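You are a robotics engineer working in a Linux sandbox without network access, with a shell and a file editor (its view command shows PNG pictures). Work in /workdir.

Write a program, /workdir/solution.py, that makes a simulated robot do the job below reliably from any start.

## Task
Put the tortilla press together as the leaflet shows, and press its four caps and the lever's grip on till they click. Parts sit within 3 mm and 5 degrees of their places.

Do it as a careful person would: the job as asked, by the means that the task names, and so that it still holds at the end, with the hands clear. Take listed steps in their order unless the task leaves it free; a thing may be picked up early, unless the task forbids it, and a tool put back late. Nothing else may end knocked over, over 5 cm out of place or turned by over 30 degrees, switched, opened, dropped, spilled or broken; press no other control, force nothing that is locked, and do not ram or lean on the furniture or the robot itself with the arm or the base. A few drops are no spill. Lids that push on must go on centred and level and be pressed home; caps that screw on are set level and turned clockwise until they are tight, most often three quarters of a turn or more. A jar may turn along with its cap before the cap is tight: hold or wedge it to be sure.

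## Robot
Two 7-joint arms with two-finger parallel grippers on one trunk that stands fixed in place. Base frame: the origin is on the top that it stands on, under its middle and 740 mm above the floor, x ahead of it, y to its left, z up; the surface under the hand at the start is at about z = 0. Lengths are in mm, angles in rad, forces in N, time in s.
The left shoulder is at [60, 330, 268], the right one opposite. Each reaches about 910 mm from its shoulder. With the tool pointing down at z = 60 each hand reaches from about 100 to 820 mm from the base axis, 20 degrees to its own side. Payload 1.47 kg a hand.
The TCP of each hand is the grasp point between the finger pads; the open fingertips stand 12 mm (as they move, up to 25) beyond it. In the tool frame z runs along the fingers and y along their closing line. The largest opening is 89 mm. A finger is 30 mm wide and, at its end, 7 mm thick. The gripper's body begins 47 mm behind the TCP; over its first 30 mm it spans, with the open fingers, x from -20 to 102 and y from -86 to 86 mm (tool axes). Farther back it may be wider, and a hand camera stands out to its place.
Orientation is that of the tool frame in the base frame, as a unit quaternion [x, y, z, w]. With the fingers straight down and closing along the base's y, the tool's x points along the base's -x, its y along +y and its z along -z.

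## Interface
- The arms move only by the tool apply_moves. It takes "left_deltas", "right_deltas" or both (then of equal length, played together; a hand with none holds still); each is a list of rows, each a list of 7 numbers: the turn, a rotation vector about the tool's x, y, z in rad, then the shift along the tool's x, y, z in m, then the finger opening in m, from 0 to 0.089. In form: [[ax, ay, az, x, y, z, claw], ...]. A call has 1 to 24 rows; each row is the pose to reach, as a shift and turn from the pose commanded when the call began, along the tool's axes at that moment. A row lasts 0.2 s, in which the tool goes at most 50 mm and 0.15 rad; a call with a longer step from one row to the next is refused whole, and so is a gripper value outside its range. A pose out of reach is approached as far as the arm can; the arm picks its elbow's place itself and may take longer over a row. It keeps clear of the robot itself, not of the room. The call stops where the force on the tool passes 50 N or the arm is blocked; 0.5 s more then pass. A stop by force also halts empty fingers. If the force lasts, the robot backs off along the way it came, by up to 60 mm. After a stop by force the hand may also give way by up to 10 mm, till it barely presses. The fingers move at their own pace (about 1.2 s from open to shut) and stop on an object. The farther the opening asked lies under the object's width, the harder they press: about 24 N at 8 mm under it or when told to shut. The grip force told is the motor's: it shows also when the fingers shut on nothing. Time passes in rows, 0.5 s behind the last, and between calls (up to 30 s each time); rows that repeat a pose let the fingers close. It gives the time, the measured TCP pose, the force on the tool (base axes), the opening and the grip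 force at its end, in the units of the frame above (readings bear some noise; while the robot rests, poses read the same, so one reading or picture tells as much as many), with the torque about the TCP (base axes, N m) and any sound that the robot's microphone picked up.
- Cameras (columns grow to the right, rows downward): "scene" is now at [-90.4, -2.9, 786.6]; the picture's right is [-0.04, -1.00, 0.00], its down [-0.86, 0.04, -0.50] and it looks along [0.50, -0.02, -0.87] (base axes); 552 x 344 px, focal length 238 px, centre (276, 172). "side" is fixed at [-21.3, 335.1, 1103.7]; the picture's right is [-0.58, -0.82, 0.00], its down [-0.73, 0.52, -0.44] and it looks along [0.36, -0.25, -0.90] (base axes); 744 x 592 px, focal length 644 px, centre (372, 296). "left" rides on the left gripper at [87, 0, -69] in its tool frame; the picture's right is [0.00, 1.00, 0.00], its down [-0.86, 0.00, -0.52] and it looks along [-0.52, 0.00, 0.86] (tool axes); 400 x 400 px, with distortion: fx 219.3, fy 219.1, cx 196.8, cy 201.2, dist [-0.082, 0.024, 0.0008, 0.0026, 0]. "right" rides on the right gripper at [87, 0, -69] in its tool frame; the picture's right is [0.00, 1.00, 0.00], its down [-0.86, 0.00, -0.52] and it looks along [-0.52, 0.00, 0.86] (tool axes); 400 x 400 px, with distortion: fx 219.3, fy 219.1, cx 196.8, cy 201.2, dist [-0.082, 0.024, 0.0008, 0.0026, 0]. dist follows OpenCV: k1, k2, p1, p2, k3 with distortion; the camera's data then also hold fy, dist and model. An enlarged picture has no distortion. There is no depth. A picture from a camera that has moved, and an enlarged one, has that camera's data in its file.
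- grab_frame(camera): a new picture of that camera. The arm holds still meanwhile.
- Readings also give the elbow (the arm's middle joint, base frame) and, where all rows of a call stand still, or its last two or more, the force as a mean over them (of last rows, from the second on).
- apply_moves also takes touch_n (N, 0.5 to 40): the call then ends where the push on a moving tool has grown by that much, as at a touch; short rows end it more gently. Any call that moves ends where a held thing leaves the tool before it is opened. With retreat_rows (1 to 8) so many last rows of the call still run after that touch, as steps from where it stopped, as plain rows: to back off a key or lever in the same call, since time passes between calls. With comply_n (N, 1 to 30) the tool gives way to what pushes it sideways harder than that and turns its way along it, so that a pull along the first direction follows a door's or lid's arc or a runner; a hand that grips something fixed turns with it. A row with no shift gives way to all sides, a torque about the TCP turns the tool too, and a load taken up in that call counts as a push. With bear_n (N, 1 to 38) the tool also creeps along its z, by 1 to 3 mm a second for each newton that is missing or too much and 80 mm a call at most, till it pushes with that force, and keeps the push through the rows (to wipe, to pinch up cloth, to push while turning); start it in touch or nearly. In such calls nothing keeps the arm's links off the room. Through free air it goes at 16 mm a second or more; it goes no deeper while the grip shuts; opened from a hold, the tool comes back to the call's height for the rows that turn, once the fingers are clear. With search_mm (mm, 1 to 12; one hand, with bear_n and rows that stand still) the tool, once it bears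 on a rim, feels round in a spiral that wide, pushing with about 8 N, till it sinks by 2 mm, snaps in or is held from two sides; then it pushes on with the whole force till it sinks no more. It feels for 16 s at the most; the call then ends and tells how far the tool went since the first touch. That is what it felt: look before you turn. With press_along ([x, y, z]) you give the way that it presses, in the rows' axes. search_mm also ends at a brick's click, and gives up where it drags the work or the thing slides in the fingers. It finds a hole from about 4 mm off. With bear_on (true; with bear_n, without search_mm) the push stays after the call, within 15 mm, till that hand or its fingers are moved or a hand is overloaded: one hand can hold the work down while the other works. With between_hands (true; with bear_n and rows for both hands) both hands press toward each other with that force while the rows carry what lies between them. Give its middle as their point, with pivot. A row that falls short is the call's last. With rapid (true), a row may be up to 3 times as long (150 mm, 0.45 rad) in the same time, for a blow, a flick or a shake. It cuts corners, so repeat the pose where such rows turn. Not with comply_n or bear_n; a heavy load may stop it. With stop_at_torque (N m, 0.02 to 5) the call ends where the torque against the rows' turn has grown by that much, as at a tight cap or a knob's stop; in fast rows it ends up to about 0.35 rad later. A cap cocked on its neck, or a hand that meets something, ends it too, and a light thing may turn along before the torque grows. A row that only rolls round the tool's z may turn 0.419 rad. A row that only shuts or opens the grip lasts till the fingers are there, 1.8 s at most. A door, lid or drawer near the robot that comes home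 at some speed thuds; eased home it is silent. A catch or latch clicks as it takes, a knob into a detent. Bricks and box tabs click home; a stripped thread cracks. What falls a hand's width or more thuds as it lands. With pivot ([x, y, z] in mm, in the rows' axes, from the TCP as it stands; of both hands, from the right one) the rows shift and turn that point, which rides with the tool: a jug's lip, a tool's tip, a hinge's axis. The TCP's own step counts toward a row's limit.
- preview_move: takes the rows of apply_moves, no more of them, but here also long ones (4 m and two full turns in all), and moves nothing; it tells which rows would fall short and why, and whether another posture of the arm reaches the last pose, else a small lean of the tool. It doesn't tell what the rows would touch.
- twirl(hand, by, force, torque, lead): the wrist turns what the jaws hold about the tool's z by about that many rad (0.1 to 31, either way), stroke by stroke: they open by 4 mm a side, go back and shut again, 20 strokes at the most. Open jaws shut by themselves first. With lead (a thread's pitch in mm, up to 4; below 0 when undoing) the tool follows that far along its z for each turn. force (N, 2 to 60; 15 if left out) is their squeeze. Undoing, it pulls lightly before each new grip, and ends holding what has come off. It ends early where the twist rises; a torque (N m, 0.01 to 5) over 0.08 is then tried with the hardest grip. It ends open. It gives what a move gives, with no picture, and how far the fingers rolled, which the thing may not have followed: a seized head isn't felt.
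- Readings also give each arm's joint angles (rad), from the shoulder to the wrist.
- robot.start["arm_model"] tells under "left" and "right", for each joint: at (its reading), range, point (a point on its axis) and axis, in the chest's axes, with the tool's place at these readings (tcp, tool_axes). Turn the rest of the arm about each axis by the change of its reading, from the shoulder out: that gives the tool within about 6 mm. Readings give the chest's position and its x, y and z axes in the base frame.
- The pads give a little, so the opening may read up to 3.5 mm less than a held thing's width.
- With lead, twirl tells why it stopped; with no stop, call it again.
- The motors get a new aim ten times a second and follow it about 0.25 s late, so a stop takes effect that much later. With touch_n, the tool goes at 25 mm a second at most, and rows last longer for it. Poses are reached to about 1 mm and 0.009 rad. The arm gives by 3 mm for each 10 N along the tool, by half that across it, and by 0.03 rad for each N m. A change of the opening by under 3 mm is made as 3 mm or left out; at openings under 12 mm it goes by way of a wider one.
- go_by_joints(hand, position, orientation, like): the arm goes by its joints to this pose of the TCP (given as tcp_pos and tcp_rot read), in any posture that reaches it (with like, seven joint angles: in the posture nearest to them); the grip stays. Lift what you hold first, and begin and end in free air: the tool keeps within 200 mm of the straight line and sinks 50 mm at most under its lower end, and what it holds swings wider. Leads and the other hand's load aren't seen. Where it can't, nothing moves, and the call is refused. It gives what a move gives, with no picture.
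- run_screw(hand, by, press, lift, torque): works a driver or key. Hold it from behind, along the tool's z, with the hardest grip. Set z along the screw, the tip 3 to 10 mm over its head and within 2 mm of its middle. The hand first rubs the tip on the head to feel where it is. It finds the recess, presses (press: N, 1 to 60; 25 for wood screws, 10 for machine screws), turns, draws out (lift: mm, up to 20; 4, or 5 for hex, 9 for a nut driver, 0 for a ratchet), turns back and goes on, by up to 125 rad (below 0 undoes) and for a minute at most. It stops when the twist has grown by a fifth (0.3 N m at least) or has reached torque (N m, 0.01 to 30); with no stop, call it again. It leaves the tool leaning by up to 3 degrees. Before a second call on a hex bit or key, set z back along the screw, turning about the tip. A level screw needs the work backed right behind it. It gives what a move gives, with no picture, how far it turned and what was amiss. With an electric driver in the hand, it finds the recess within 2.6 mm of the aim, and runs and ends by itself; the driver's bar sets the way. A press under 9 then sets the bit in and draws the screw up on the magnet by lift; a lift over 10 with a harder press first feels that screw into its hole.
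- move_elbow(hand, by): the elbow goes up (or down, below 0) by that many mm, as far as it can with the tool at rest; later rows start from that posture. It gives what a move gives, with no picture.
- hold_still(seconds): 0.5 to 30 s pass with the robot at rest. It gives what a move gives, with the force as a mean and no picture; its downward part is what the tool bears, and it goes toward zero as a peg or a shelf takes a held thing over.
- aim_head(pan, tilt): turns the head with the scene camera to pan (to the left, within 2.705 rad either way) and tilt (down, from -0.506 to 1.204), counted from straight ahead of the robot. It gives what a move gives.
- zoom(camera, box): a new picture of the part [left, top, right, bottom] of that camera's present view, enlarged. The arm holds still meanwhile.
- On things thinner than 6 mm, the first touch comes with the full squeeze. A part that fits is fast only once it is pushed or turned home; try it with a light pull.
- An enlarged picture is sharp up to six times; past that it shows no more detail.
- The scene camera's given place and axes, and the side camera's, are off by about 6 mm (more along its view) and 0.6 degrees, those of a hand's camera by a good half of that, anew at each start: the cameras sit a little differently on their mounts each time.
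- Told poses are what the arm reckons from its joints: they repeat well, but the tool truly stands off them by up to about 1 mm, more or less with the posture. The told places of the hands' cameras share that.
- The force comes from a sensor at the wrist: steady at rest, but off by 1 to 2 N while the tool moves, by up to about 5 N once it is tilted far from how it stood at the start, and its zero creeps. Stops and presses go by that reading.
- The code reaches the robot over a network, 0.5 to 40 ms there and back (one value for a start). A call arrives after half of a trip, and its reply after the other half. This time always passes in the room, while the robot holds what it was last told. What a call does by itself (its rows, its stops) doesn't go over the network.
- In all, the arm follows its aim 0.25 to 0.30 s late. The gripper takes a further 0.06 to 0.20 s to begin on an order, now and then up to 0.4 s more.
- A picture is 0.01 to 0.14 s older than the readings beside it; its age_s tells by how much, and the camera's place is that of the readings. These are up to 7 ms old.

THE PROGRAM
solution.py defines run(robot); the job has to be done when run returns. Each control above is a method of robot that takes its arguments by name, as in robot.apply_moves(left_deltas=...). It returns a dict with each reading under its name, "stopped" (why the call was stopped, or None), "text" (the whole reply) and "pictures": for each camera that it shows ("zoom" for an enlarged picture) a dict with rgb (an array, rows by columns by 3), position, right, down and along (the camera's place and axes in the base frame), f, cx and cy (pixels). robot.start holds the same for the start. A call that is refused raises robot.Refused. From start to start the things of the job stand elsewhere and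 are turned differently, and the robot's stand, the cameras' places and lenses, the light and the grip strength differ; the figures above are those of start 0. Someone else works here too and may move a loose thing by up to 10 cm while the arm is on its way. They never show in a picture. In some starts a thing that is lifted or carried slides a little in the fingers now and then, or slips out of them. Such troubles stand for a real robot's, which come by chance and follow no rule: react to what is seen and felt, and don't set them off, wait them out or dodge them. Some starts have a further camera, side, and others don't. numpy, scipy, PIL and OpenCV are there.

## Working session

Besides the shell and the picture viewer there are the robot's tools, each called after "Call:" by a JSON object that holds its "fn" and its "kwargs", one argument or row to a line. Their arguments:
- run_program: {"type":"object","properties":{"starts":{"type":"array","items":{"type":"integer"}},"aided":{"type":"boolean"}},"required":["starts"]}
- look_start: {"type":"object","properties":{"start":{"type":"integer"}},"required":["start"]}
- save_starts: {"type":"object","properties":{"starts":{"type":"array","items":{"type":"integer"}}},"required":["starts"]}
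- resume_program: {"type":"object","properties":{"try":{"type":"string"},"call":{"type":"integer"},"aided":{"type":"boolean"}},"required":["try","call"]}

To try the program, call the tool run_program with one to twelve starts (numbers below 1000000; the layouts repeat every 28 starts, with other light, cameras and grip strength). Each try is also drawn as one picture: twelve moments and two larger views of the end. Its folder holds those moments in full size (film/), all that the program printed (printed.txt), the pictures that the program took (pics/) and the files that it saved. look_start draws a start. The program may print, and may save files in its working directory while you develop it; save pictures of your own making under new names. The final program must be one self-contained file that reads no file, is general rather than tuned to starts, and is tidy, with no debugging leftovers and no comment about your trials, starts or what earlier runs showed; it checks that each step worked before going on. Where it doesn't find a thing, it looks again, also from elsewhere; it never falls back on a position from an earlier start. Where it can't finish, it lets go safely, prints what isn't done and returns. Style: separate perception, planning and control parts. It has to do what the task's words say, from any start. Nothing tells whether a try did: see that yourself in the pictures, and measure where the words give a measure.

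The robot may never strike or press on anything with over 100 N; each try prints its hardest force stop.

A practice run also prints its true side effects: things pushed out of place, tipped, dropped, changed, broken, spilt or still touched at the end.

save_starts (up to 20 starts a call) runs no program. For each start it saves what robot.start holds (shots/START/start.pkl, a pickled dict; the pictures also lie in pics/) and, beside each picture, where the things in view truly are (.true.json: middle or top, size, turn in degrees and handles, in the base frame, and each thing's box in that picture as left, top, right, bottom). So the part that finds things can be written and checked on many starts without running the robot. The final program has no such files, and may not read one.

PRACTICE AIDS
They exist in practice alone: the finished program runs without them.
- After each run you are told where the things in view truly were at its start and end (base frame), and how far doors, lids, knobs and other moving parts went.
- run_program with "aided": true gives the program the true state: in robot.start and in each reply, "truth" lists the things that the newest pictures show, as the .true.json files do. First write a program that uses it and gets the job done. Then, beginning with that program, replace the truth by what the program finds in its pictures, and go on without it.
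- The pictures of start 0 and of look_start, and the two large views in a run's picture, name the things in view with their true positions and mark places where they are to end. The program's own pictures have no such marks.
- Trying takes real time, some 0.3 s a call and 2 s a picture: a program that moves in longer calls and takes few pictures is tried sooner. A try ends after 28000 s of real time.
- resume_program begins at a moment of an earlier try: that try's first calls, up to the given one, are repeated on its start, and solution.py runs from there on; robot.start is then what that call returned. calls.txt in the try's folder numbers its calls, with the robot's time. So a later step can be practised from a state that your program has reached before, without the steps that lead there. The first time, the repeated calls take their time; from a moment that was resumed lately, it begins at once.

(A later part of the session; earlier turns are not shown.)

```bash
cd /workdir && cat src/2_perception.py
```

```text
# ======================================================================================
# Perception: laying the shapes over the edges in pictures
# ======================================================================================

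DIRECTIONS = 12     # edge directions told apart in a coarse search
CHANCE = 0.4        # share of an outline that meets some edge anywhere

# A tint is the pair log(red / green), log(green / blue). The parts' tints are told less that of the bench's wood.
WOOD_TINT, GREY = np.array([0.15, 0.14]), [(-0.18, -0.22)]
TINTS = {"pin": [(0.05, 0.5)], "cap": [(0.3, 0.2)], "block": [(-0.57, 0.04)], "lever": [(0.5, -0.15), (0.2, -0.2)],
         "grip": GREY, "leaf": GREY, "base": GREY}
LIKE_IN_TINT = {"grip": ("base", "leaf", "lever", "mast", "shoulder"), "cap": ("lever", "stands")}

BENCH_TOP = Box((20, 660), (-600, 600), (-1, 150))      # the space in which parts are looked for
PLAN_PIXEL = 3.0
# How the large parts lie: the height of the foot, and the height over it and the width of the coloured face.
LYING = {"base": (12, 38, 100), "leaf": (22, 7, 100), "lever": (20, 14, 16)}


class View:
    """An enlarged picture, its camera's pose, and the robot's own parts that stand before it."""

    def __init__(self, picture, frame=None, screens=()):
        axes = np.column_stack([picture[name] for name in ("right", "down", "along")])
        self.pose = pose(picture["position"], rot(rotvec(axes))) if frame is None else frame
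        self.rgb, self.screens = np.asarray(picture["rgb"], np.float32), list(screens)
        self.focal, self.middle = picture["f"], np.array([picture["cx"], picture["cy"]]) - 0.5
        self.size, self.slopes = np.array(self.rgb.shape[1::-1]), slopes(self.rgb, 1.0)

    @property
    def eye(self):
        return self.pose[:3, 3]

    def moved(self, twist):
        """The same picture, with its camera shifted and turned along its own axes."""
        view = copy.copy(self)
        view.pose = self.pose @ pose(twist[:3], rot(twist[3:]))
        return view

    def shrunk(self, shrink):
        return cv2.resize(self.rgb, None, fx=1 / shrink, fy=1 / shrink, interpolation=cv2.INTER_AREA)

    def depth(self, points):
        return (points - self.eye) @ self.pose[:3, 2]

    def project(self, points):
        own = carry(inverse(self.pose), points)
        return self.focal * own[..., :2] / np.maximum(own[..., 2:], 1) + self.middle

    def shows(self, points, border=3):
        pixels = self.project(points)
        return ((pixels > border) & (pixels < self.size - 1 - border)).all(-1)

    def on_level(self, pixels, height):
        """The points at this height that the pixels show."""
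        flat = (np.asarray(pixels) - self.middle) / self.focal
        rays = np.concatenate([flat, np.ones_like(flat[..., :1])], -1) @ self.pose[:3, :3].T
        return self.eye + rays * (height - self.eye[2]) / rays[..., 2:]


def sample(image, pixels):
    pixels = np.asarray(pixels, np.float32)
    return cv2.remap(image, pixels[..., 0], pixels[..., 1], cv2.INTER_LINEAR, borderMode=cv2.BORDER_REPLICATE)


def slopes(rgb, blur):
    """Each colour's slope along the rows and down the columns, in units of the picture's grain."""
    smooth = cv2.GaussianBlur(rgb, (0, 0), blur)
    light = np.sqrt(cv2.GaussianBlur(rgb.mean(2), (0, 0), 6)[..., None] + 15)
    grey = smooth.mean(2, keepdims=True)
    tinted = grey + 2 * (smooth - grey)
    both = np.array([cv2.Sobel(tinted, -1, *order) / light for order in ((1, 0), (0, 1))])
    return both / max(np.median(np.sqrt((both ** 2).sum((0, 3)))), 0.25)


def edge_strength(by_column, by_row, cosine, sine):
    """How much steeper the picture is across a direction than along it."""
    across, along = by_column * cosine + by_row * sine, by_row * cosine - by_column * sine
    return np.sqrt(across ** 2 @ np.ones(3)) - np.sqrt(along ** 2 @ np.ones(3))


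def belief(strength):
    square = np.maximum(strength, 0) ** 2
    return square / (square + 4)


class Outline:
    """The points of a thing's edges that a view should show, and the edges' normals in the picture."""

    def __init__(self, thing, view, others=(), step=1.0):
        self.view, self.step = view, max(step, min(thing.shape.radius / 20, 3.0))
        eye, solids = carry(inverse(thing.pose), view.eye), thing.shape.solids
        edges = [(np.full(len(points), index), points, directions) for index, solid in enumerate(solids)
                 for points, directions in solid.edges(eye, self.step)]
        owner, own, directions = (np.concatenate(column) for column in zip(*edges))
        points = carry(thing.pose, own)
        seen = view.shows(points)
        for index, solid in enumerate(solids):
            seen &= (owner == index) | ~blocked(solid, eye, own, -0.2)
        for screen, margin in [(other, -0.5) for other in others] + [(own_part, 1.5) for own_part in view.screens]:
            seen[seen] = ~screen.hides(view.eye, points[seen], margin)
        self.points, self.pixels = points[seen], view.project(points[seen])
        self.across = unit(np.cross(self.points - view.eye, directions[seen] @ thing.pose[:3, :3].T) + 1e-9)
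        normals = self.across @ view.pose[:3, :2]
        self.normals = unit(normals)
        self.mm_per_pixel = view.depth(self.points) / view.focal * norm(normals, axis=1)

    def find_edges(self, reach):
        """For each point, how many mm off the best edge within reach lies, and the belief in it."""
        if not len(self.points):
            return np.zeros(0), np.zeros(0)
        count = int(np.ceil(reach / np.median(self.mm_per_pixel))) + 1
        ticks = np.arange(-count, count + 1)
        lines = self.pixels[:, None] + ticks[:, None] * self.normals[:, None]
        along = 1.5 * self.normals[:, None, ::-1] * [1, -1]
        by_column, by_row = (sum(sample(slope, lines + side * along) for side in (-1, 0, 1)) / 3
                             for slope in self.view.slopes)
        strength = edge_strength(by_column, by_row, *self.normals.T[:, :, None, None])
        before, here, after = strength[:, :-2], strength[:, 1:-1], strength[:, 2:]
        peaks = np.where((here >= before) & (here > after), np.maximum(here, 0), 0)
        best = np.argmax(np.sqrt(peaks) * np.exp(-(ticks[1:-1] / count) ** 2), axis=1)
        before, here, after, peak = (column[np.arange(len(best)), best] for column in (before, here, after, peaks))
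        fraction = np.clip((after - before) / np.maximum(2 * (2 * here - before - after), 1e-6), -0.5, 0.5)
        return (ticks[1:-1][best] + fraction) * self.mm_per_pixel, belief(peak)


def twist_between(start, end, pivot):
    """The shift of the pivot (a point of the frames) and the turn that lead from start to end."""
    return np.r_[carry(end, pivot) - carry(start, pivot), rotvec(end[:3, :3] @ start[:3, :3].T)]


def twisted(frame, twist, pivot):
    return shifted(turned(frame, twist[3:], carry(frame, pivot)), twist[:3])


def leeway(shifts, turns, axes=np.eye(3)):
    """The covariance of a pose that may be off by these mm along and degrees about the axes."""
    both = np.kron(np.eye(2), axes)
    return both @ np.diag(np.r_[np.broadcast_to(shifts, 3), rad(np.broadcast_to(turns, 3))] ** 2) @ both.T


FREE = leeway(10, 20)
LEVEL = leeway((15, 15, 0.5), (0.2, 0.2, 4))
ABOUT_LEVEL = leeway((15, 15, 10), (0.6, 0.6, 4))
FIXED = leeway(0.001, 0.001)
POSTURE_LEEWAY = leeway(0.3, 0.06)
MOUNT_LEEWAY = leeway((3, 3, 5), 0.5)
FINE = (2.5, 1.5, 1.0, 0.7, 0.7)

Fit = collections.namedtuple("Fit", "thing views share score offsets")
NOTHING = Fit(None, [], 0.0, -np.inf, None)


def narrowing(reach):
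    """Reaches for a fit that starts this far off."""
    return (*np.geomspace(reach, 1.5, 2 + int(reach / 2)), *FINE[2:])


def best_of(fits):
    return max(fits, key=lambda found: found.score, default=NOTHING)


def edge_equations(outline, reach, pivot):
    """The outline's misses, their weights, and how they change with a twist of the thing and of the camera."""
    misses, beliefs = outline.find_edges(reach)
    own, across = carry(inverse(outline.view.pose), outline.points), outline.across @ outline.view.pose[:3, :3]
    by_thing = np.c_[outline.across, np.cross(outline.points - pivot, outline.across)]
    return misses, beliefs ** 2 * outline.step, by_thing, -np.c_[across, np.cross(own, across)]


def robust_step(misses, weights, slope, scale, prior, off):
    """The change that best explains the misses, leaving out those far over the scale."""
    step = np.zeros(len(off))
    for width in scale * np.array([2, 1.5, 1, 1, 1, 1]):
        weighted = slope.T * weights / (1 + ((misses - slope @ step) / width) ** 2) ** 2
        step = np.linalg.solve(weighted @ slope + prior, weighted @ misses - prior @ off)
    return step


def fit(guess, views, unsure=FREE, others=(), reaches=FINE, each_view=POSTURE_LEEWAY, all_views=FIXED, start=None):
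    """Moves the guess, from the start if there is one, till its outline lies on the edges in the views.
    The cameras give a little too: each by itself, as the arm's reckoning errs, and all alike, as their mount does."""
    count, pivot = len(views), guess.shape.centre
    cameras = np.kron(np.eye(count), each_view) + np.kron(np.ones((count, count)), all_views)
    prior = np.linalg.inv(block_diag(unsure, cameras))
    if guess.kind == "lever":       # too slender to show its roll
        prior[3:6, 3:6] += np.outer(guess.pose[:3, 0], guess.pose[:3, 0]) / rad(0.05) ** 2
    thing, moved, offsets = start or guess, views, np.zeros((count, 6))
    for reach in reaches:
        misses, weights, by_thing, by_camera = zip(*[
            edge_equations(Outline(thing, view, others), reach, thing.centre) for view in moved])
        step = robust_step(np.concatenate(misses), np.concatenate(weights),
                           np.c_[np.vstack(by_thing), block_diag(*by_camera)], 0.4 * reach, prior,
                           np.r_[twist_between(guess.pose, thing.pose, pivot), offsets.ravel()])
        thing = thing.at(twisted(thing.pose, step[:6], pivot))
        offsets = offsets + step[6:].reshape(count, 6)
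        moved = [view.moved(offset) for view, offset in zip(views, offsets)]
    return Fit(thing, moved, *agreement(thing, moved, others), offsets)


def agreement(thing, views, others=(), within=0.5):
    """The share of the thing's outline that lies on edges, and by how many mm that beats chance."""
    found = length = 0.0
    for view in views:
        outline = Outline(thing, view, others)
        misses, beliefs = outline.find_edges(1.5 * within)
        found += outline.step * (beliefs * np.exp(-(misses / within) ** 4)).sum()
        length += outline.step * len(beliefs)
    return found / max(length, 20), found - CHANCE * length


def edge_maps(view, shrink):
    """For each direction, the belief in an edge at or beside each pixel of the shrunk picture."""
    by_column, by_row = slopes(view.shrunk(shrink), 0.6)
    maps = [belief(edge_strength(by_column, by_row, np.cos(turn), np.sin(turn)) / 1.5)
            for turn in circle(DIRECTIONS) / 2]
    return np.array([0.3 * own + 0.7 * cv2.dilate(own, np.ones((3, 3))) - CHANCE for own in maps], np.float32)


def match(guesses, views, shifts, grain, others=()):
    """Tries each guess at each of the shifts, with pixels `grain` mm wide.
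    Gives the guesses, each at its best shift, and the best of them first."""
    centre, scores = guesses[0].centre, np.zeros((len(guesses), len(shifts)))
    for view in views:
        shrink = max(1.0, round(grain * view.focal / view.depth(centre), 1))
        moves = np.round((view.project(centre + shifts) - view.project(centre)) / shrink).astype(int)
        pad = np.abs(moves).max() + 1
        maps = np.pad(edge_maps(view, shrink), ((0, 0), (pad, pad), (pad, pad)))
        moves, move_of_shift = np.unique(moves[:, 1] * maps.shape[2] + moves[:, 0], return_inverse=True)
        for index, guess in enumerate(guesses):
            outline = Outline(guess, view, others, grain)
            columns, rows = ((outline.pixels + 0.5) / shrink).astype(int).T + pad
            turns = np.round(np.arctan2(*outline.normals.T[::-1]) / np.pi * DIRECTIONS).astype(int) % DIRECTIONS
            places = np.ravel_multi_index((turns, rows, columns), maps.shape)
            scores[index] += maps.ravel()[places[:, None] + moves].sum(0)[move_of_shift]
    return [guesses[index].at(shifted(guesses[index].pose, shifts[scores[index].argmax()]))
            for index in np.argsort(-scores.max(1))]


def grid(*reaches, step):
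    """Shifts along x, y and z, up to the reaches either way."""
    ticks = [np.arange(-round(reach / step), round(reach / step) + 1) * step for reach in reaches]
    return np.stack(np.meshgrid(*ticks), -1).reshape(-1, 3).astype(float)


@functools.lru_cache(maxsize=None)
def orientations(kind):
    """The ways a part of this kind may lie, closely enough spaced to start a fit from."""
    if kind in ROUND:
        return [rot(heading(turn) * tilt) for tilt in rad(np.arange(0, 181, 15))
                for turn in circle(max(1, int(round(24 * np.sin(tilt)))))]
    leans = [(0, 0), (0, 12), (0, -12), (25, 0), (-25, 0), (45, 0)] if kind == "block" else [(0, 0)]
    yaws = circle(90)[:45] if kind == "block" else circle(120)
    return [rot(Z * yaw) @ rot(Y * rad(pitch)) @ rot(X * rad(roll)) for yaw in yaws for roll, pitch in leans]


def track(guess, views, unsure, others, shifts, **cameras):
    """The best fit of a thing that is turned about as guessed, but may be off by any of the shifts."""
    starts = [guess, *match([guess], views, shifts, 0.8, others)]
    return best_of(fit(guess, views, unsure, others, start=start, **cameras) for start in starts)


def align(guess, views, reach, degrees, others=()):
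    """The guess, shifted and turned on its level by up to so much, where it best matches the views."""
    turns = rad(np.arange(-degrees, degrees + 0.1, 0.5))
    guesses = [guess.at(turned(guess.pose, Z * turn, guess.centre)) for turn in turns]
    return match(guesses, views, grid(reach, reach, 0, step=1.5), 1.5, others)[0]


def recognise(guess, views, others, reach=(16, 16, 12), unsure=FREE, **cameras):
    """The best fit of a thing that lies any way round, with its middle near that of the guess."""
    centre, grain = guess.shape.centre, max(1.0, guess.shape.radius / 45)
    guesses = [guess.at(pose(guess.centre - turn @ centre, turn)) for turn in orientations(guess.kind)]
    unlike, along = [], 2 if guess.kind in ROUND else 0
    for option in match(guesses, views, grid(*reach, step=grain), grain, others)[:40]:
        if len(unlike) < 7 and all(angle(option.pose[:3, along], other.pose[:3, along]) > 0.3 for other in unlike):
            unlike.append(option)
    if grain > 1.5:
        unlike = [align(option, views, 2.5 * grain, 3, others) for option in unlike[:4]]
    starts = [best_of(fit(option, views, unsure, others, narrowing(3), **cameras) for option in [guess] + unlike).thing]
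    if guess.kind in ROUND:
        starts.append(starts[0].at(turned(starts[0].pose, np.pi * starts[0].pose[:3, 0], starts[0].centre)))
    shifts = grid(*np.minimum(reach, (5, 5, 3)), step=0.8)
    return best_of(track(start, views, unsure, others, shifts, **cameras) for start in starts)


def find_in_hand(held, tool, view, others):
    """The best fit of a held part, which may have slid and turned between the pads."""
    guess, axes = held.at(tool @ held.pose), tool[:3, :3]
    guesses = [guess.at(turned(guess.pose, turn * axes[:, 1], carry(tool, 15 * Z))) for turn in rad(np.arange(-30, 31, 2))]
    starts = [guess, *match(guesses, [view], grid(10, 0, 14, step=0.8) @ axes.T, 0.8, others)[:3]]
    unsure = leeway((1.2, 0.3, 3), (0.7, 5, 0.7), axes)
    return best_of(fit(guess, [view], unsure, others, each_view=FIXED, start=start) for start in starts)


def seeing(views, thing):
    return [view for view in views if view.shows(thing.surface).mean() > 0.2]


def from_above(view, height):
    """The view as it would look from far over the bench, for what lies at this height."""
    far, columns, rows = 1e5, *((BENCH_TOP.high - BENCH_TOP.low)[:2] / PLAN_PIXEL).astype(int)
    eye = (BENCH_TOP.low + BENCH_TOP.high) / 2 * [1, 1, 0] + (far + height) * Z
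    camera = dict(position=eye, right=X, down=-Y, along=-Z, f=far / PLAN_PIXEL, cx=columns / 2, cy=rows / 2)
    points = View(dict(camera, rgb=np.zeros((rows, columns, 3)))).on_level(np.indices((columns, rows)).T, height)
    return View(dict(camera, rgb=sample(view.rgb, view.project(points))))


def tints_of(rgb):
    """Each pixel's tint less that of the wood in the picture, and whether it is about as warm as wood."""
    tints = -np.diff(np.log(cv2.GaussianBlur(rgb, (0, 0), 0.7) + 4), axis=2)
    wooden = norm(tints - WOOD_TINT, axis=2) < 0.18
    return tints - (np.median(tints[wooden], axis=0) if wooden.mean() > 0.1 else WOOD_TINT), wooden


def find_board(overview, views):
    """The board is the stretch of its size that is yellower than the bench."""
    plan = from_above(overview, BOARD_TOP)
    tints, wooden = tints_of(plan.rgb)
    yellower = wooden * np.clip((tints[..., 1] - tints[..., 0] - 0.04) / 0.04, -1, 1)
    size = ((SHAPES["board"].high - SHAPES["board"].low)[:2] / PLAN_PIXEL).astype(int)
    middle = plan.on_level(cv2.minMaxLoc(cv2.blur(yellower, size.tolist()))[3], 0)
    return fit(align(Thing("board", level(middle)), views, 15, 6), views, LEVEL, (), narrowing(4), each_view=FIXED)


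def find_leaflet(overview, board):
    """The leaflet leans somewhere behind the board."""
    guesses = [Thing("leaflet", board.pose @ level([185, y, 0], yaw) @ pose(ORIGIN, rot(Y * LEAFLET_LEAN)))
               for y in range(-450, 451, 30) for yaw in rad([-4, -2, 0, 2, 4])]
    start = match(guesses, [overview], grid(28, 16, 0, step=4), 4.0)[0]
    return fit(start, [overview], LEVEL, (), narrowing(6), each_view=FIXED)


def likeness(rgb, kind):
    """How like this kind's colour each pixel is, from 0 to 1."""
    ratios = (tints_of(rgb)[0] @ [1, 1j])[..., None] / (np.array(TINTS[kind]) @ [1, 1j])
    along, aside = ratios.real, ratios.imag
    return (np.clip(2.5 * along - 0.8, 0, 1) * np.exp(-(aside / (0.45 * np.maximum(along, 0.7))) ** 4)).max(-1)


def large_parts(kind, overview, views, others):
    """Fits of the base, the leaf or the lever, lying about level anywhere on the bench; the best first.
    It is sought where its colour shows and, as metal may mirror any colour, also without regard to that."""
    foot, face, width = LYING[kind]
    plan = from_above(overview, foot + face)
    shifts = grid(*(BENCH_TOP.high - BENCH_TOP.low)[:2] / 2 - 60, 0, step=6)
    middle = plan.eye * [1, 1, 0] + foot * Z
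    points = middle + face * Z + shifts
    colour = cv2.GaussianBlur(likeness(plan.rgb, kind), (0, 0), width / PLAN_PIXEL / 4)
    free = ~np.any([other.hides(overview.eye, points, 15) for other in others], axis=0)
    guesses = [Thing(kind, level(middle, yaw) @ pose(-SHAPES[kind].centre * [1, 1, 0])) for yaw in circle(72)]
    starts = []
    for tried in filter(np.any, (free & (sample(colour, plan.project(points[None]))[0] > 0.4), free)):
        most = len(starts) + 2
        for option in match(guesses, [plan], shifts[tried], 6.0)[:12]:
            if len(starts) < most and seeing(views, option) and all(
                    norm(option.centre - old.centre) > 30 for old in starts):
                starts.append(option)
    unsure = ABOUT_LEVEL if kind == "base" else LEVEL
    fits = [recognise(start, seeing(views, start), others, (24, 24, 0), unsure, each_view=FIXED) for start in starts]
    return sorted((found for found in fits if found.share > 0.2), key=lambda found: -found.score)


def colour_spots(view, kind):
    """The pixels at which the view shows a patch of this kind's size and colour, each with its plainness."""
    radius, shrink = int(SHAPES[kind].radius * 0.6), max(1.0, 2.0 * view.focal * -view.pose[2, 2] / view.eye[2])
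    like = likeness(view.shrunk(shrink), kind)
    plainness = cv2.GaussianBlur(like, (0, 0), radius / 3.5) - cv2.GaussianBlur(like, (0, 0), radius)
    peaks = (plainness == cv2.dilate(plainness, np.ones((radius | 1, radius | 1)))) & (plainness > 0.28)
    return [(plainness[row, column], (np.array([column, row]) + 0.5) * shrink - 0.5)
            for row, column in np.argwhere(peaks[2:-2, 2:-2]) + 2]


def landing(view, pixel, things, height):
    """The first point on the pixel's ray that lies this high over the bench or over a thing on it."""
    points = np.array([view.on_level(pixel, height + under) for under in range(110, -1, -1)])
    landed = np.any([thing.distance(points - height * Z) < 0 for thing in things], axis=0)
    return points[landed.argmax() if landed.any() else -1]


def small_parts(kind, views, known, doubted):
    """Fits of the small parts of this kind that the views show, the plainest first.
    known() gives the things found so far; doubted(place) tells where not to look."""
    shape, spots = SHAPES[kind], []
    for view in views:
        for plainness, pixel in colour_spots(view, kind):
            spots.append((plainness, view, pixel, landing(view, pixel, known(), (shape.high[2] - shape.low[2]) / 2)))
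    for _, view, pixel, place in sorted(spots, key=lambda spot: -spot[0]):
        alike = [thing for thing in known() if thing.kind in (kind, "leaflet", *LIKE_IN_TINT.get(kind, ()))]
        behind = view.on_level([pixel], 0)
        if doubted(place) or any(thing.hides(view.eye, behind, 3)[0] for thing in alike + view.screens):
            continue
        guess, reach = Thing(kind, pose(place - shape.centre)), np.array([0.7, 0.7, 0]) * shape.radius
        seen = recognise(guess, [view], known(), reach, leeway((10, 10, 1), 20))
        note("spot", seen)
        if seen.share > 0.25 and all(norm(seen.thing.centre - thing.centre) > 22 for thing in alike):
            yield seen
```

```bash
cd /workdir && cat src/3_planning.py
```

```text
# ======================================================================================
# Planning: postures, clearance, viewpoints, grasps and routes
# ======================================================================================

SIDES = ("left", "right")
WIDE_OPEN = 89.0
AMPLE, NARROW, RELEASE = 16.0, 7.0, 12.0        # how much wider than a part the fingers open to take it and to let go
MOST_LEAN = rad(68)
CAMERA_PLACE = np.array([87.0, 0.0, -70.0])
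WALL_RIGHT, WALL_AHEAD = 620.0, 345.0       # from the board's middle to the window sills
MAST_FOOT = Thing("mast", np.eye(4), Shape(rod(50, 0, 135), Box((-100, 75), (-25, 25), (50, 135))))
MAST = Thing("mast", np.eye(4), Shape(*MAST_FOOT.shape.solids, Box((-110, 25), (-25, 25), (135, 700)),
                                      Box((-160, 0), (-80, 80), (700, 870))))
SHOULDERS = [Thing("shoulder", level([60, y, 0]), Shape(rod(62, 0, 320))) for y in (330, -330)]
HUBS = [(360, 60, 240), (340, 260, 300)]        # for the left arm
TRAVEL_FLOOR = 100.0        # the hand swings over this height, clear of whatever may have been moved

# The right arm, stretched upward, from its shoulder: joints below the link, its two ends, its radius.
LINKS = [(0, (0, 0, -240), (0, 0, -110), 58), (1, (0, 0, -110), (0, 0, 0), 50), (1, (0, 0, 0), (0, 30, 0), 52),
         (2, (0, 30, 0), (0, 85, 0), 50), (2, (0, 85, 0), (0, 70, 110), 42), (2, (0, 60, 115), (0, 0, 135), 46),
         (2, (0, 0, 135), (0, 0, 200), 46), (3, (0, 0, 200), (52, 0, 293), 46), (3, (52, 10, 293), (52, -30, 293), 46),
         (4, (52, -30, 293), (52, -85, 293), 46), (4, (52, -85, 293), (-10, -60, 390), 40),
         (4, (-10, -60, 390), (-25, 0, 420), 42), (4, (-25, 0, 420), (-25, 0, 480), 42),
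         (5, (-25, 0, 480), (-25, 60, 560), 38), (5, (-25, 60, 560), (-25, 65, 635), 36),
         (6, (-25, 40, 635), (-25, -10, 635), 42), (6, (-25, 0, 635), (-101, 0, 635), 44),
         (6, (-101, 0, 625), (-101, 0, 700), 44)]

# Where the pads bear on a part: its width, the place along its x, and the range along its z.
PADS = {"pin": (16.0, 0, 13, 26), "cap": (31.0, 0, 0, 12.4), "grip": (32.0, 0, 8, 32),
        "block": (21.6, 0, -10, 10), "leaf": (31.6, -13, 6, 18), "lever": (21.6, -113, 1, 13)}

# Tilts in degrees to leave a round part at: upright, about to fall upright, lying, about to fall over, upside down.
RESTING = {"cap": [[0], [15, -15, 30, -30, 45, -45], [90, -90], [180]],
           "grip": [[0], [15, -15], [90, -90], [105, -105, 120, -120], [180]],
           "pin": [[0], [90, -90], [105, -105, 120, -120], [180]]}


class Kinematics:
    """One arm's joints, worked out from the model that the robot tells."""

    def __init__(self, start, side):
        model = start["arm_model"][side]
        chest = pose(start["chest position"], rot(rotvec(np.transpose(start["chest axes"]))))
        self.ranges = np.array(model["range"])
        self.points, self.axes = carry(chest, model["point"]), unit(np.array(model["axis"]) @ chest[:3, :3].T)
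        self.tip = chest @ pose(model["tcp"], rot(rotvec(np.transpose(model["tool_axes"]))))
        self.tip, self.points, self.axes = self.forward(-np.array(model["at"]))
        self.sense = np.sign(self.axes[0, 2])
        balls = [(link, self.points[0] + place * [1, self.sense, 1], radius)
                 for link, a, b, radius in LINKS for place in np.linspace(a, b, 4)]
        self.links, self.centres, self.radii = (np.array(column) for column in zip(*balls))

    def frames(self, joints):
        frames = [np.eye(4)]
        for point, axis, joint in zip(self.points, self.axes, joints):
            turn = rot(axis * joint)
            frames.append(frames[-1] @ pose(point - turn @ point, turn))
        return np.array(frames)

    def forward(self, joints):
        """The tool's pose, a point on each joint's axis, and the axes."""
        frames = self.frames(joints)
        turn = functools.partial(np.einsum, "nij,nj->ni", frames[:7, :3, :3])
        return frames[7] @ self.tip, turn(self.points) + frames[:7, :3, 3], turn(self.axes)

    def balls(self, joints):
        frames = self.frames(joints)[self.links]
        return np.einsum("nij,nj->ni", frames[:, :3, :3], self.centres) + frames[:, :3, 3]

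    def solve(self, tool):
        """Joints that reach the pose with the elbow upright and well off their limits, or None."""
        toward = tool[:3, 3] - 250 * tool[:3, 2] - self.points[0]
        joints = np.array([self.sense * np.arctan2(toward[1], toward[0]), 0, 0, 2.1, 0, 1, 0])
        joints[6] = self.sense * rotvec(self.forward(joints)[0][:3, :3].T @ tool[:3, :3])[2]
        for _ in range(40):
            now, points, axes = self.forward(joints)
            error = twist_between(now, tool, ORIGIN) / [300, 300, 300, 1, 1, 1]
            if norm(error) < 1e-3:
                joints[6] = (joints[6] + np.pi) % (2 * np.pi) - np.pi
                room = np.minimum(joints - self.ranges[:, 0], self.ranges[:, 1] - joints)
                return joints if (room > [0.3, 0.1, 0, 0.08, 0.9, 0.1, 0.2]).all() and joints[3] > 0.55 else None
            slope = np.r_[np.cross(axes, now[:3, 3] - points).T / 300, axes.T] * [1, 1, 0, 1, 1, 1, 1]
            step = slope.T @ np.linalg.solve(slope @ slope.T + 1e-3 * np.eye(6), error)
            joints = joints + step * min(1, 0.4 / np.abs(step).max())
        return None


def awkwardness(joints):
    """A cost for a stretched or folded arm, and for a wrist that is twisted or nearly straight."""
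    excess = [1.3 - joints[3], joints[3] - 2.8, abs(joints[4]) - 1.0, 0.5 - joints[5], 1.5 * (abs(joints[6]) - 2.1)]
    return 3 * float(np.square(np.maximum(excess, 0)).sum())


def crowding(gaps, least, ample):
    """A cost that is nothing from the ample gap on, and endless under the least."""
    gaps = np.atleast_1d(gaps)
    return np.inf if gaps.min() < least else float((np.maximum((ample - gaps) / (ample - least), 0) ** 2).sum())


def gap_between(a, b):
    gap = b.distance(a.surface).min()
    return min(gap, a.distance(b.surface).min()) if gap < 25 else gap


class Bench:
    """What is known of the things on the bench."""

    def __init__(self):
        self.base = self.board = None
        self.fixed, self.loose = [], []
        self.fitted = {}        # by step: the part, with its pose on the base

    def on_base(self, part):
        return part.at(self.base.pose @ part.pose)

    def press(self):
        return [self.base] + [self.on_base(part) for part in self.fitted.values()] if self.base else []

    def is_on_press(self, thing):
        own = carry(inverse(self.base.pose), thing.centre)
        return self.base.shape.bounds.distance(own[None] * [1, 1, 0] + 30 * Z)[0] < 0 and own[2] > 25

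    def things(self, without=None):
        things = self.press() + self.fixed + self.loose + [self.board]
        return [thing for thing in things if thing and thing is not without]

    def walls(self):
        """Planes, as a normal toward the robot and an offset."""
        if not self.board:
            return np.array([[0, 0, -1, -2000.0]])
        x, y, _ = self.board.pose[:3, 3]
        return np.array([[0, 1, 0, y - WALL_RIGHT], [-1, 0, 0, -x - WALL_AHEAD]])

    def is_within(self, place):
        """Whether a part may lie at this place."""
        return BENCH_TOP.distance(place[None])[0] < 0 and (self.walls() @ np.r_[place, -1]).min() > -10


class Clearance:
    """Rates poses of one arm by how near they come to the bench, the things on it and the robot itself."""

    def __init__(self, bench, arm, other, without=None):
        self.side, self.model, self.things, self.walls = arm.side, arm.model, bench.things(without), bench.walls()
        self.robot = [MAST, Thing("hand", other.tool), fingers(other.tool, other.opening)]
        self.centres, self.radii = other.model.balls(other.joints), other.model.radii

    def gaps(self, mover, balls, floor):
        """The mover's gaps to the floor and the things, and those to the walls and the robot."""
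        points, low = mover.surface, self.model.links <= 2
        centres, radii = np.r_[self.centres, balls[low]], np.r_[self.radii, self.model.radii[low]]
        near = [points[:, 2].min() - floor] + [gap_between(mover, thing) for thing in self.things]
        far = [(points @ self.walls[:, :3].T - self.walls[:, 3]).min(), (mover.distance(centres, 100) - radii).min()]
        return np.array(near), np.array(far + [gap_between(mover, thing) for thing in self.robot])

    def of_links(self, balls):
        moving = self.model.links > 2
        balls, radii = balls[moving], self.model.radii[moving]
        gaps = [(thing.distance(balls, 100) - radii).min() for thing in self.things + self.robot]
        gaps += [(balls[:, 2] - radii).min(), ((balls @ self.walls[:, :3].T - self.walls[:, 3]).min(1) - radii).min()]
        apart = (norm(balls[:, None] - self.centres, axis=2) - radii[:, None] - self.radii).min()
        return crowding(gaps, 8, 35) + crowding(apart, 20, 60)

    def of_hand(self, tool, balls, opening, spare=0.0, held=None, floor=0.0):
        movers = [(Thing("hand", tool), 5, 20), (fingers(tool, opening), 1, 4)]
        cost = 0.0
        for mover, least, ample in movers + ([(held.at(tool @ held.pose), 1, 4)] if held else []):
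            near, far = self.gaps(mover, balls, floor)
            cost += crowding(near - spare, least, ample) + crowding(far, 10, 35)
            if cost == np.inf:
                break
        return cost

    def in_reach(self, tool):
        joints = self.model.solve(tool)
        return joints is not None and self.of_links(self.model.balls(joints)) < np.inf

    def of_posture(self, tool, opening, spare=0.0, held=None):
        """The cost of standing at the tool's pose."""
        joints = self.model.solve(tool)
        if joints is None:
            return np.inf
        balls = self.model.balls(joints)
        cost = awkwardness(joints) + self.of_links(balls)
        return cost + self.of_hand(tool, balls, opening, spare, held) if cost < np.inf else cost

    def of_approach(self, tool, opening):
        """The cost of working at the tool's pose, and of coming and going."""
        cost = 0.0
        for distance in (0, 20, 55, 110):
            cost = max(cost, self.of_posture(shifted(tool, distance * outward(tool)), opening))
            if cost == np.inf:
                break
        return cost

    def lets_shut(self, tool, width):
        return all(gap_between(fingers(tool, width), thing) > 1 for thing in self.things)

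    def allows_sweep(self, start, end, opening, spare, held):
        """Whether the arm may go straight from one set of joints to the other."""
        for joints in np.linspace(start, end, 2 + int(np.abs(end - start) @ [14, 14, 8, 10, 6, 6, 4])):
            balls, tool = self.model.balls(joints), self.model.forward(joints)[0]
            if self.of_links(balls) + self.of_hand(tool, balls, opening, spare, held, TRAVEL_FLOOR) == np.inf:
                return False
        return True

    def way_up(self, tool, height, opening, held):
        """A pose at this height that the tool can rise to in a straight line, or None."""
        rise = height - tool[2, 3]
        if rise < 1:
            return tool
        inward = unit(([360, 0, 0] - tool[:3, 3]) * [1, 1, 0] + 1e-6)
        for way in (outward(tool), Z, Z + 0.4 * inward, Z + inward):
            if all(self.of_posture(shifted(tool, distance / way[2] * way), opening, held=held) < np.inf
                   for distance in np.linspace(rise, 0, 1 + int(rise / 40), endpoint=False)):
                return shifted(tool, rise / way[2] * way)
        return None


def outward(tool):
    """The way that the hand leaves a part by: halfway between up and back, in the plane of the pads."""
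    way = Z - tool[:3, 2]
    return unit(way - (way @ tool[:3, 1]) * tool[:3, 1])


def plan_route(clearance, arm, goal):
    """Where to rise to, the pose over the goal, and the joints to swing through from one to the other; or None.
    Where there is no room to swing straight there, the wrist turns at a hub in the open."""
    way_up = functools.cache(lambda end, height: clearance.way_up((arm.aim, goal)[end], height, arm.opening, arm.held))
    for hub, spare, height in itertools.product((None, *HUBS), (10, 3), (0, 140, 165, 190, 220, 270, 340)):
        start, end = way_up(0, height), way_up(1, height)
        if start is None or end is None:
            continue
        stops = [arm.joints if start is arm.aim else arm.model.solve(start), arm.model.solve(end)]
        if hub:
            stops[1:1] = 2 * [arm.model.solve(pose(hub * side_signs(arm.side), pointing_down(np.pi)))]
        if any(joints is None for joints in stops):
            continue
        if hub:
            stops[1:3] = np.r_[stops[1][:6], stops[0][6]], np.r_[stops[2][:6], stops[3][6]]
        if all(clearance.allows_sweep(*leg, arm.opening, spare, arm.held) for leg in itertools.pairwise(stops)):
            return start, end, stops[1:]
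    return None


def side_signs(side):
    """What the left arm's places are multiplied by for this arm."""
    return np.array([1, 1 if side == "left" else -1, 1])


def standing(arm, tool, opening):
    """The arm as it would stand, empty-handed, at this pose."""
    return types.SimpleNamespace(side=arm.side, model=arm.model, tool=tool, aim=tool, joints=arm.model.solve(tool),
                                 opening=opening, held=None)


def parked(arm):
    """The arm high over its own side, out of the head's view and the other arm's way."""
    signs = side_signs(arm.side)
    return standing(arm, pose([300, 330, 520] * signs, pointing_down(-signs[1] * np.pi / 2)), WIDE_OPEN)


Viewpoint = collections.namedtuple("Viewpoint", "cost tool ray")


def plan_viewpoints(clearance, thing, elevations):
    """Tool poses from which the hand's camera sees the thing, the best first."""
    options, distance, screens = [], 185 + 0.9 * thing.shape.radius, [*clearance.things, MAST, *SHOULDERS]
    for azimuth, elevation, farther in itertools.product(circle(12), rad(elevations), (0, 80)):
        ray = heading(azimuth) * np.cos(elevation) - Z * np.sin(elevation)
        eye, turn = thing.centre - (distance + farther) * ray, pointing_down(azimuth, elevation - rad(69))
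        tool = pose(eye - turn @ CAMERA_PLACE, turn)
        cost = clearance.of_posture(tool, WIDE_OPEN, 12)
        if cost < np.inf:
            points = thing.surface[::5]
            hidden = np.any([other.hides(eye, points, -1) for other in screens], axis=0).mean()
            options.append(Viewpoint(cost + 12 * hidden + farther / 60 + abs(elevation - rad(64)), tool, ray))
    return sorted(options, key=lambda option: option.cost)


def next_viewpoint(options, rays, tool, wanted=None):
    """The best viewpoint that differs from the rays taken so far, lies near the tool, and looks as wanted."""
    def cost(option):
        alike = sum(8 * max(0.0, 0.6 - angle(option.ray, ray)) for ray in rays)
        unwanted = 0 if wanted is None else 6 * angle(option.ray, wanted)
        return option.cost + alike + unwanted + 0.3 * norm(rotvec(option.tool[:3, :3] @ tool[:3, :3].T))
    return min(options, key=cost)


def held_width(held):
    """How far apart the pads are on a part that has this pose in the tool's frame."""
    return held.shape.high[2] if held.kind in ROUND and abs(held.axis[1]) > 0.7 else PADS[held.kind][0]


class Grasps:
    """The ways to hold one kind of part, as tool poses in the part's frame: closing along its y, or on its ends.
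    Those of one turn are parallel; those of one family differ only in depth."""

    def __init__(self, kind, by_ends=False):
        self.width, place, low, high = PADS[kind]
        middle, reach = np.array([place, 0, (low + high) / 2]), (high - low) / 2
        pitches = circle(24) if kind in ROUND else rad(np.arange(-75, 76, 15) if kind == "block" else [-15, 0, 15])
        turns = [pointing_down(yaw, pitch) for yaw in circle(1 if kind in ROUND and not by_ends else 2) for pitch in pitches]
        if by_ends:
            self.width, middle, reach = SHAPES[kind].high[2], SHAPES[kind].centre, 4
            turns = [rot(X * np.pi / 2) @ turn for turn in turns]
        tip, rows = fingertip(self.width), []
        self.middles = [pose(middle - tip * turn[:, 2], turn) for turn in turns]
        for family, (turn, aside) in enumerate(itertools.product(range(len(turns)), range(-12, 13, 3))):
            line = spread(-reach, reach, 0.5)[:, None] * (Z if by_ends else turns[turn][2])
            for depth in np.arange(-6, 14, 0.5):
                tool = self.middles[turn] @ pose([aside, 0, depth])
                borne = 0.5 * ((np.abs(line[:, 0] - aside) < 13.5) & (line[:, 2] < depth - 1.5)).sum()
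                fouls = kind == "leaf" and fingers(tool, self.width).surface[:, 2].min() < low + 1.5
                if 4.5 + 2 * by_ends <= borne <= 18 and not fouls:
                    rows.append((tool, turn, family, 0.4 * max(0, 9 - borne) - 0.03 * borne + abs(aside) / 5 + by_ends))
        self.tools, self.turns, self.families, self.costs = (np.array(column) for column in zip(*rows))
        solids = [*SHAPES["hand"].solids, *finger_shape(int(self.width)).solids]
        corners = np.array([corner for solid in solids for corner in itertools.product(*zip(solid.low, solid.high))])
        self.corners = np.array([carry(tool, corners) for tool in self.tools], np.float32)

    def rate(self, frame, floor, most_lean):
        """Each grasp's cost for leaning when the part has this pose; endless if the hand dips under the floor."""
        lowest = (self.corners @ frame[2, :3]).min(1) + frame[2, 3]
        lean = np.arccos(np.clip(-self.tools[:, :3, 2] @ frame[2, :3], -1, 1))
        return np.where((lowest > floor + 1.8) & (lean < most_lean), lean + 3 * lean ** 2, np.inf)


@functools.cache
def grasps_of(kind):
    return [Grasps(kind, by_ends) for by_ends in (False, True)[:1 + (kind in ROUND)]]


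def same_looking(part):
    """The poses at which the part would lie just as it does."""
    if part.kind in ROUND:
        lean = np.arctan2(part.axis[1], part.axis[0]) if abs(part.axis[2]) < 0.995 else 0.0
        frame = pose(part.pose[:3, 3], rot(swing(Z, part.axis)) @ rot(Z * lean))
        return [frame @ level(ORIGIN, turn) for turn in circle(16)]
    return [part.pose @ pose(ORIGIN, rot(X * turn)) for turn in circle(4 if part.kind == "block" else 1)]


# Poses to leave a part at, alike but for their yaw; the height that the hand stays over; how far it may lean.
Goal = collections.namedtuple("Goal", "poses floor lean cost", defaults=[MOST_LEAN, 0.0])
Transfer = collections.namedtuple("Transfer", "cost side pick place opening part")


class Access:
    """What it costs one arm to work at a part that has one pose, grasp by grasp; worked out when asked for."""

    def __init__(self, clearance, grasps, frame, barred):
        self.clearance, self.grasps, self.frame, self.barred = clearance, grasps, frame, barred
        self.in_reach = functools.cache(lambda turn: clearance.in_reach(frame @ grasps.middles[turn]))
        self.cost = functools.cache(self.work_out)

    def tool(self, grasp):
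        return self.frame @ self.grasps.tools[grasp]

    def work_out(self, grasp, spare):
        if not self.in_reach(self.grasps.turns[grasp]) or is_barred(self.barred, self.clearance.side, self.tool(grasp)):
            return np.inf
        cost = self.clearance.of_approach(self.tool(grasp), self.grasps.width + spare)
        return cost if cost == np.inf or self.clearance.lets_shut(self.tool(grasp), self.grasps.width) else np.inf


def plan_transfer(clearances, part, goals, barred):
    """The best way to take the part to one of the goals with one of the arms, or None."""
    options = []
    for grasps, clearance in itertools.product(grasps_of(part.kind), clearances):
        picks = [Access(clearance, grasps, frame, barred) for frame in same_looking(part)]
        at_picks = [grasps.costs + grasps.rate(pick.frame, part.surface[:, 2].min(), MOST_LEAN) for pick in picks]
        for goal in goals:
            places = [Access(clearance, grasps, frame, barred) for frame in goal.poses]
            at_goal = grasps.rate(goal.poses[0], goal.floor, goal.lean)
            for pick, at_pick in zip(picks, at_picks):
                costs = at_pick + 1.5 * at_goal + goal.cost
                order = np.argsort(costs)[:np.isfinite(costs).sum()]
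                options += [(costs[grasp], grasp, pick, places)
                            for grasp in order[np.unique(grasps.families[order], return_index=True)[1]]]
    best = Transfer(np.inf, *[None] * 5)
    for cost, grasp, pick, places in sorted(options, key=lambda option: option[0]):
        if cost > best.cost - 1.5:
            break
        if cost + pick.cost(grasp, NARROW) < best.cost:
            at_pick, spare = min((pick.cost(grasp, AMPLE), AMPLE), (pick.cost(grasp, NARROW) + 1, NARROW))
            place = min(places, key=lambda access: access.cost(grasp, RELEASE))
            cost += at_pick + place.cost(grasp, RELEASE)
            if cost < best.cost:
                best = Transfer(cost, pick.clearance.side, pick.tool(grasp), place.tool(grasp),
                                pick.grasps.width + spare, part.at(pick.frame))
    return best if best.side else None


def plan_placing(clearance, held, frames, barred):
    """The best of the poses to leave a held part at, as the tool's pose there; or None."""
    tools = [frame @ inverse(held.pose) for frame in frames]
    leans = [angle(tool[:3, 2], -Z) for tool in tools]
    options = [(clearance.of_approach(tool, held_width(held) + RELEASE) + 3 * lean ** 2, tool)
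               for tool, lean in zip(tools, leans) if lean < MOST_LEAN and not is_barred(barred, clearance.side, tool)]
    cost, tool = min(options, key=lambda option: option[0], default=(np.inf, None))
    return tool if cost < np.inf else None


def is_barred(barred, side, tool):
    """Whether the arm has failed at a pose like this one before."""
    return any(side == other and norm(twist_between(failed, tool, ORIGIN) / [20, 20, 20, 0.3, 0.3, 0.3]) < 1
               for other, failed in barred)


def pressing_pose(spot, turn):
    """The tool's pose, turned this way in the spot's frame, at which the lowest of the shut fingertips is on it."""
    lowest = -np.sign(turn[2].round(6)) * [15, 7, fingertip(0)]
    return spot @ pose(-turn @ lowest, turn)


def plan_presses(bench, arms, spots, barred, lean):
    """For each of one or two spots (frames, z up) an arm and its pose; the first hand leans by so much, any way."""
    def cost(arm, tool, other):
        if is_barred(barred, arm.side, tool):
            return np.inf
        return Clearance(bench, arm, other).of_approach(shifted(tool, 5 * Z), 0)

    def ways(spot, arm, other):
        leans = [rot(heading(way) * lean) for way in circle(4)] if lean and spot is spots[0] else [np.eye(3)]
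        tools = [pressing_pose(spot, pointing_down(yaw) @ turn) for yaw in circle(12) for turn in leans]
        trips = [norm(twist_between(arm.tool, tool, ORIGIN) / [300, 300, 300, 3, 3, 3]) for tool in tools]
        return [(cost(arm, tool, parked(other)) + trip, (arm, tool)) for tool, trip in zip(tools, trips)]

    options = [tuple(zip(*choice)) for order in (arms, arms[::-1])
               for choice in itertools.product(*map(ways, spots, order, order[::-1]))]
    least, best = np.inf, None
    for costs, presses in sorted(options, key=lambda option: sum(option[0])):
        total = sum(costs)
        if total > least - 0.5 or total == np.inf:
            break
        for (first, first_tool), (second, tool) in itertools.pairwise(presses):
            other = standing(first, first_tool, 0)
            total += cost(second, tool, other)
            if total < least and not plan_route(Clearance(bench, second, other), parked(second), shifted(tool, 40 * Z)):
                total = np.inf
        if total < least:
            least, best = total, presses
    return best


def free_spots(bench, clearances, part, count=7):
    """Flat places in easy reach, with nothing about them, to put the part down on; the best first."""
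    own = grid(220, 440, 0, step=20)
    inside = -Box((-160, 160), (-300, 300), (-500, 500)).distance(own)
    points = carry(bench.board.pose, own) * [1, 1, 0] + np.outer(inside > 0, BOARD_TOP * Z)
    others = [thing for thing in bench.things(part) if thing is not bench.board]
    room = np.min([thing.distance(points + 5 * Z, 150) for thing in others], axis=0) - part.shape.radius
    easy = np.min([thing.distance(points + 5 * Z, 300) for thing in SHOULDERS + [MAST]], axis=0)
    usable = ((np.abs(inside) > 0.6 * part.shape.radius + 8) & (room > 8) & (easy > 90) & (points[:, 0] < 500)
              & ((inside < 0) | (own[:, 1] < 150)))
    costs = (norm(points - part.centre, axis=1) / 20 + np.abs(points[:, 1]) / 12
             - np.minimum(room, 50) - np.minimum(easy, 170) / 2)
    spots = []
    for point in points[usable][np.argsort(costs[usable])]:
        tools = [pose(point + 35 * Z, pointing_down(yaw)) for yaw in circle(4)]
        if len(spots) < count and all(norm(point - spot) > 70 for spot in spots) and any(
                clearance.of_approach(tool, 45) < 2 for clearance in clearances for tool in tools):
            spots.append(point)
    return spots


def resting_goal(part, tilt, spot, cost=0.0):
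    """The part tilted by so many degrees and standing on the spot, at any yaw."""
    turn = rot(Y * rad(tilt))
    offset = turn @ part.shape.centre * [1, 1, 0] + Z * (part.shape.surface @ turn[2]).min()
    return Goal([level(spot, yaw) @ pose(-offset, turn) for yaw in circle(8)], spot[2], cost=cost)


def resting_goals(bench, clearances, part):
    """Groups of goals at which to leave the part on the bench, from the most wanted to the least."""
    spots = free_spots(bench, clearances, part)
    for tilts in RESTING.get(part.kind, [[0]]):
        yield [resting_goal(part, tilt, spot, 0.4 * rank) for tilt in tilts for rank, spot in enumerate(spots)]


def plan_move(bench, clearances, part, barred):
    """A transfer that leaves the part on a free spot: upright, or else so that it can be stood up next."""
    better = []
    for goals in resting_goals(bench, clearances, part):
        while goals:
            transfer = plan_transfer(clearances, part, goals, barred)
            if not transfer:
                break
            left = part.at(transfer.place @ inverse(transfer.pick) @ transfer.part.pose)
            if abs(left.axis[2]) > 0.1 or plan_transfer(clearances, left, better, barred):
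                return transfer
            goals = [goal._replace(poses=[frame for frame in goal.poses if sum(misfit(left, frame)[::2]) > 0.1])
                     for goal in goals]
            goals = [goal for goal in goals if goal.poses]
        better += goals
    return None


def lined_up(tool, held, seat):
    """The tool pose, nearest to the given one, that puts the held part on the seat."""
    now = tool @ held.pose
    if held.kind in ROUND:
        options = [pose(seat[:3, 3], rot(swing(now[:3, 2], seat[:3, 2])) @ now[:3, :3])]
    else:
        options = [seat, seat @ level(ORIGIN, np.pi)]
    return min(options, key=lambda frame: angle(frame[:3, 0], now[:3, 0])) @ inverse(held.pose)


def misfit(part, seat):
    """How far the part lies aside of the seat and over it, and by what angle it is turned from it."""
    own = part.at(inverse(seat) @ part.pose)
    shift = own.centre - part.shape.centre
    if part.kind in ROUND:
        turn = angle(own.axis, Z)
    else:
        flips = [level(ORIGIN, yaw) for yaw in circle(2 if part.kind == "block" else 1)]
        turn = min(norm(rotvec((frame @ flip)[:3, :3])) for frame in same_looking(own) for flip in flips)
    return norm(shift[:2]), shift[2], turn
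```

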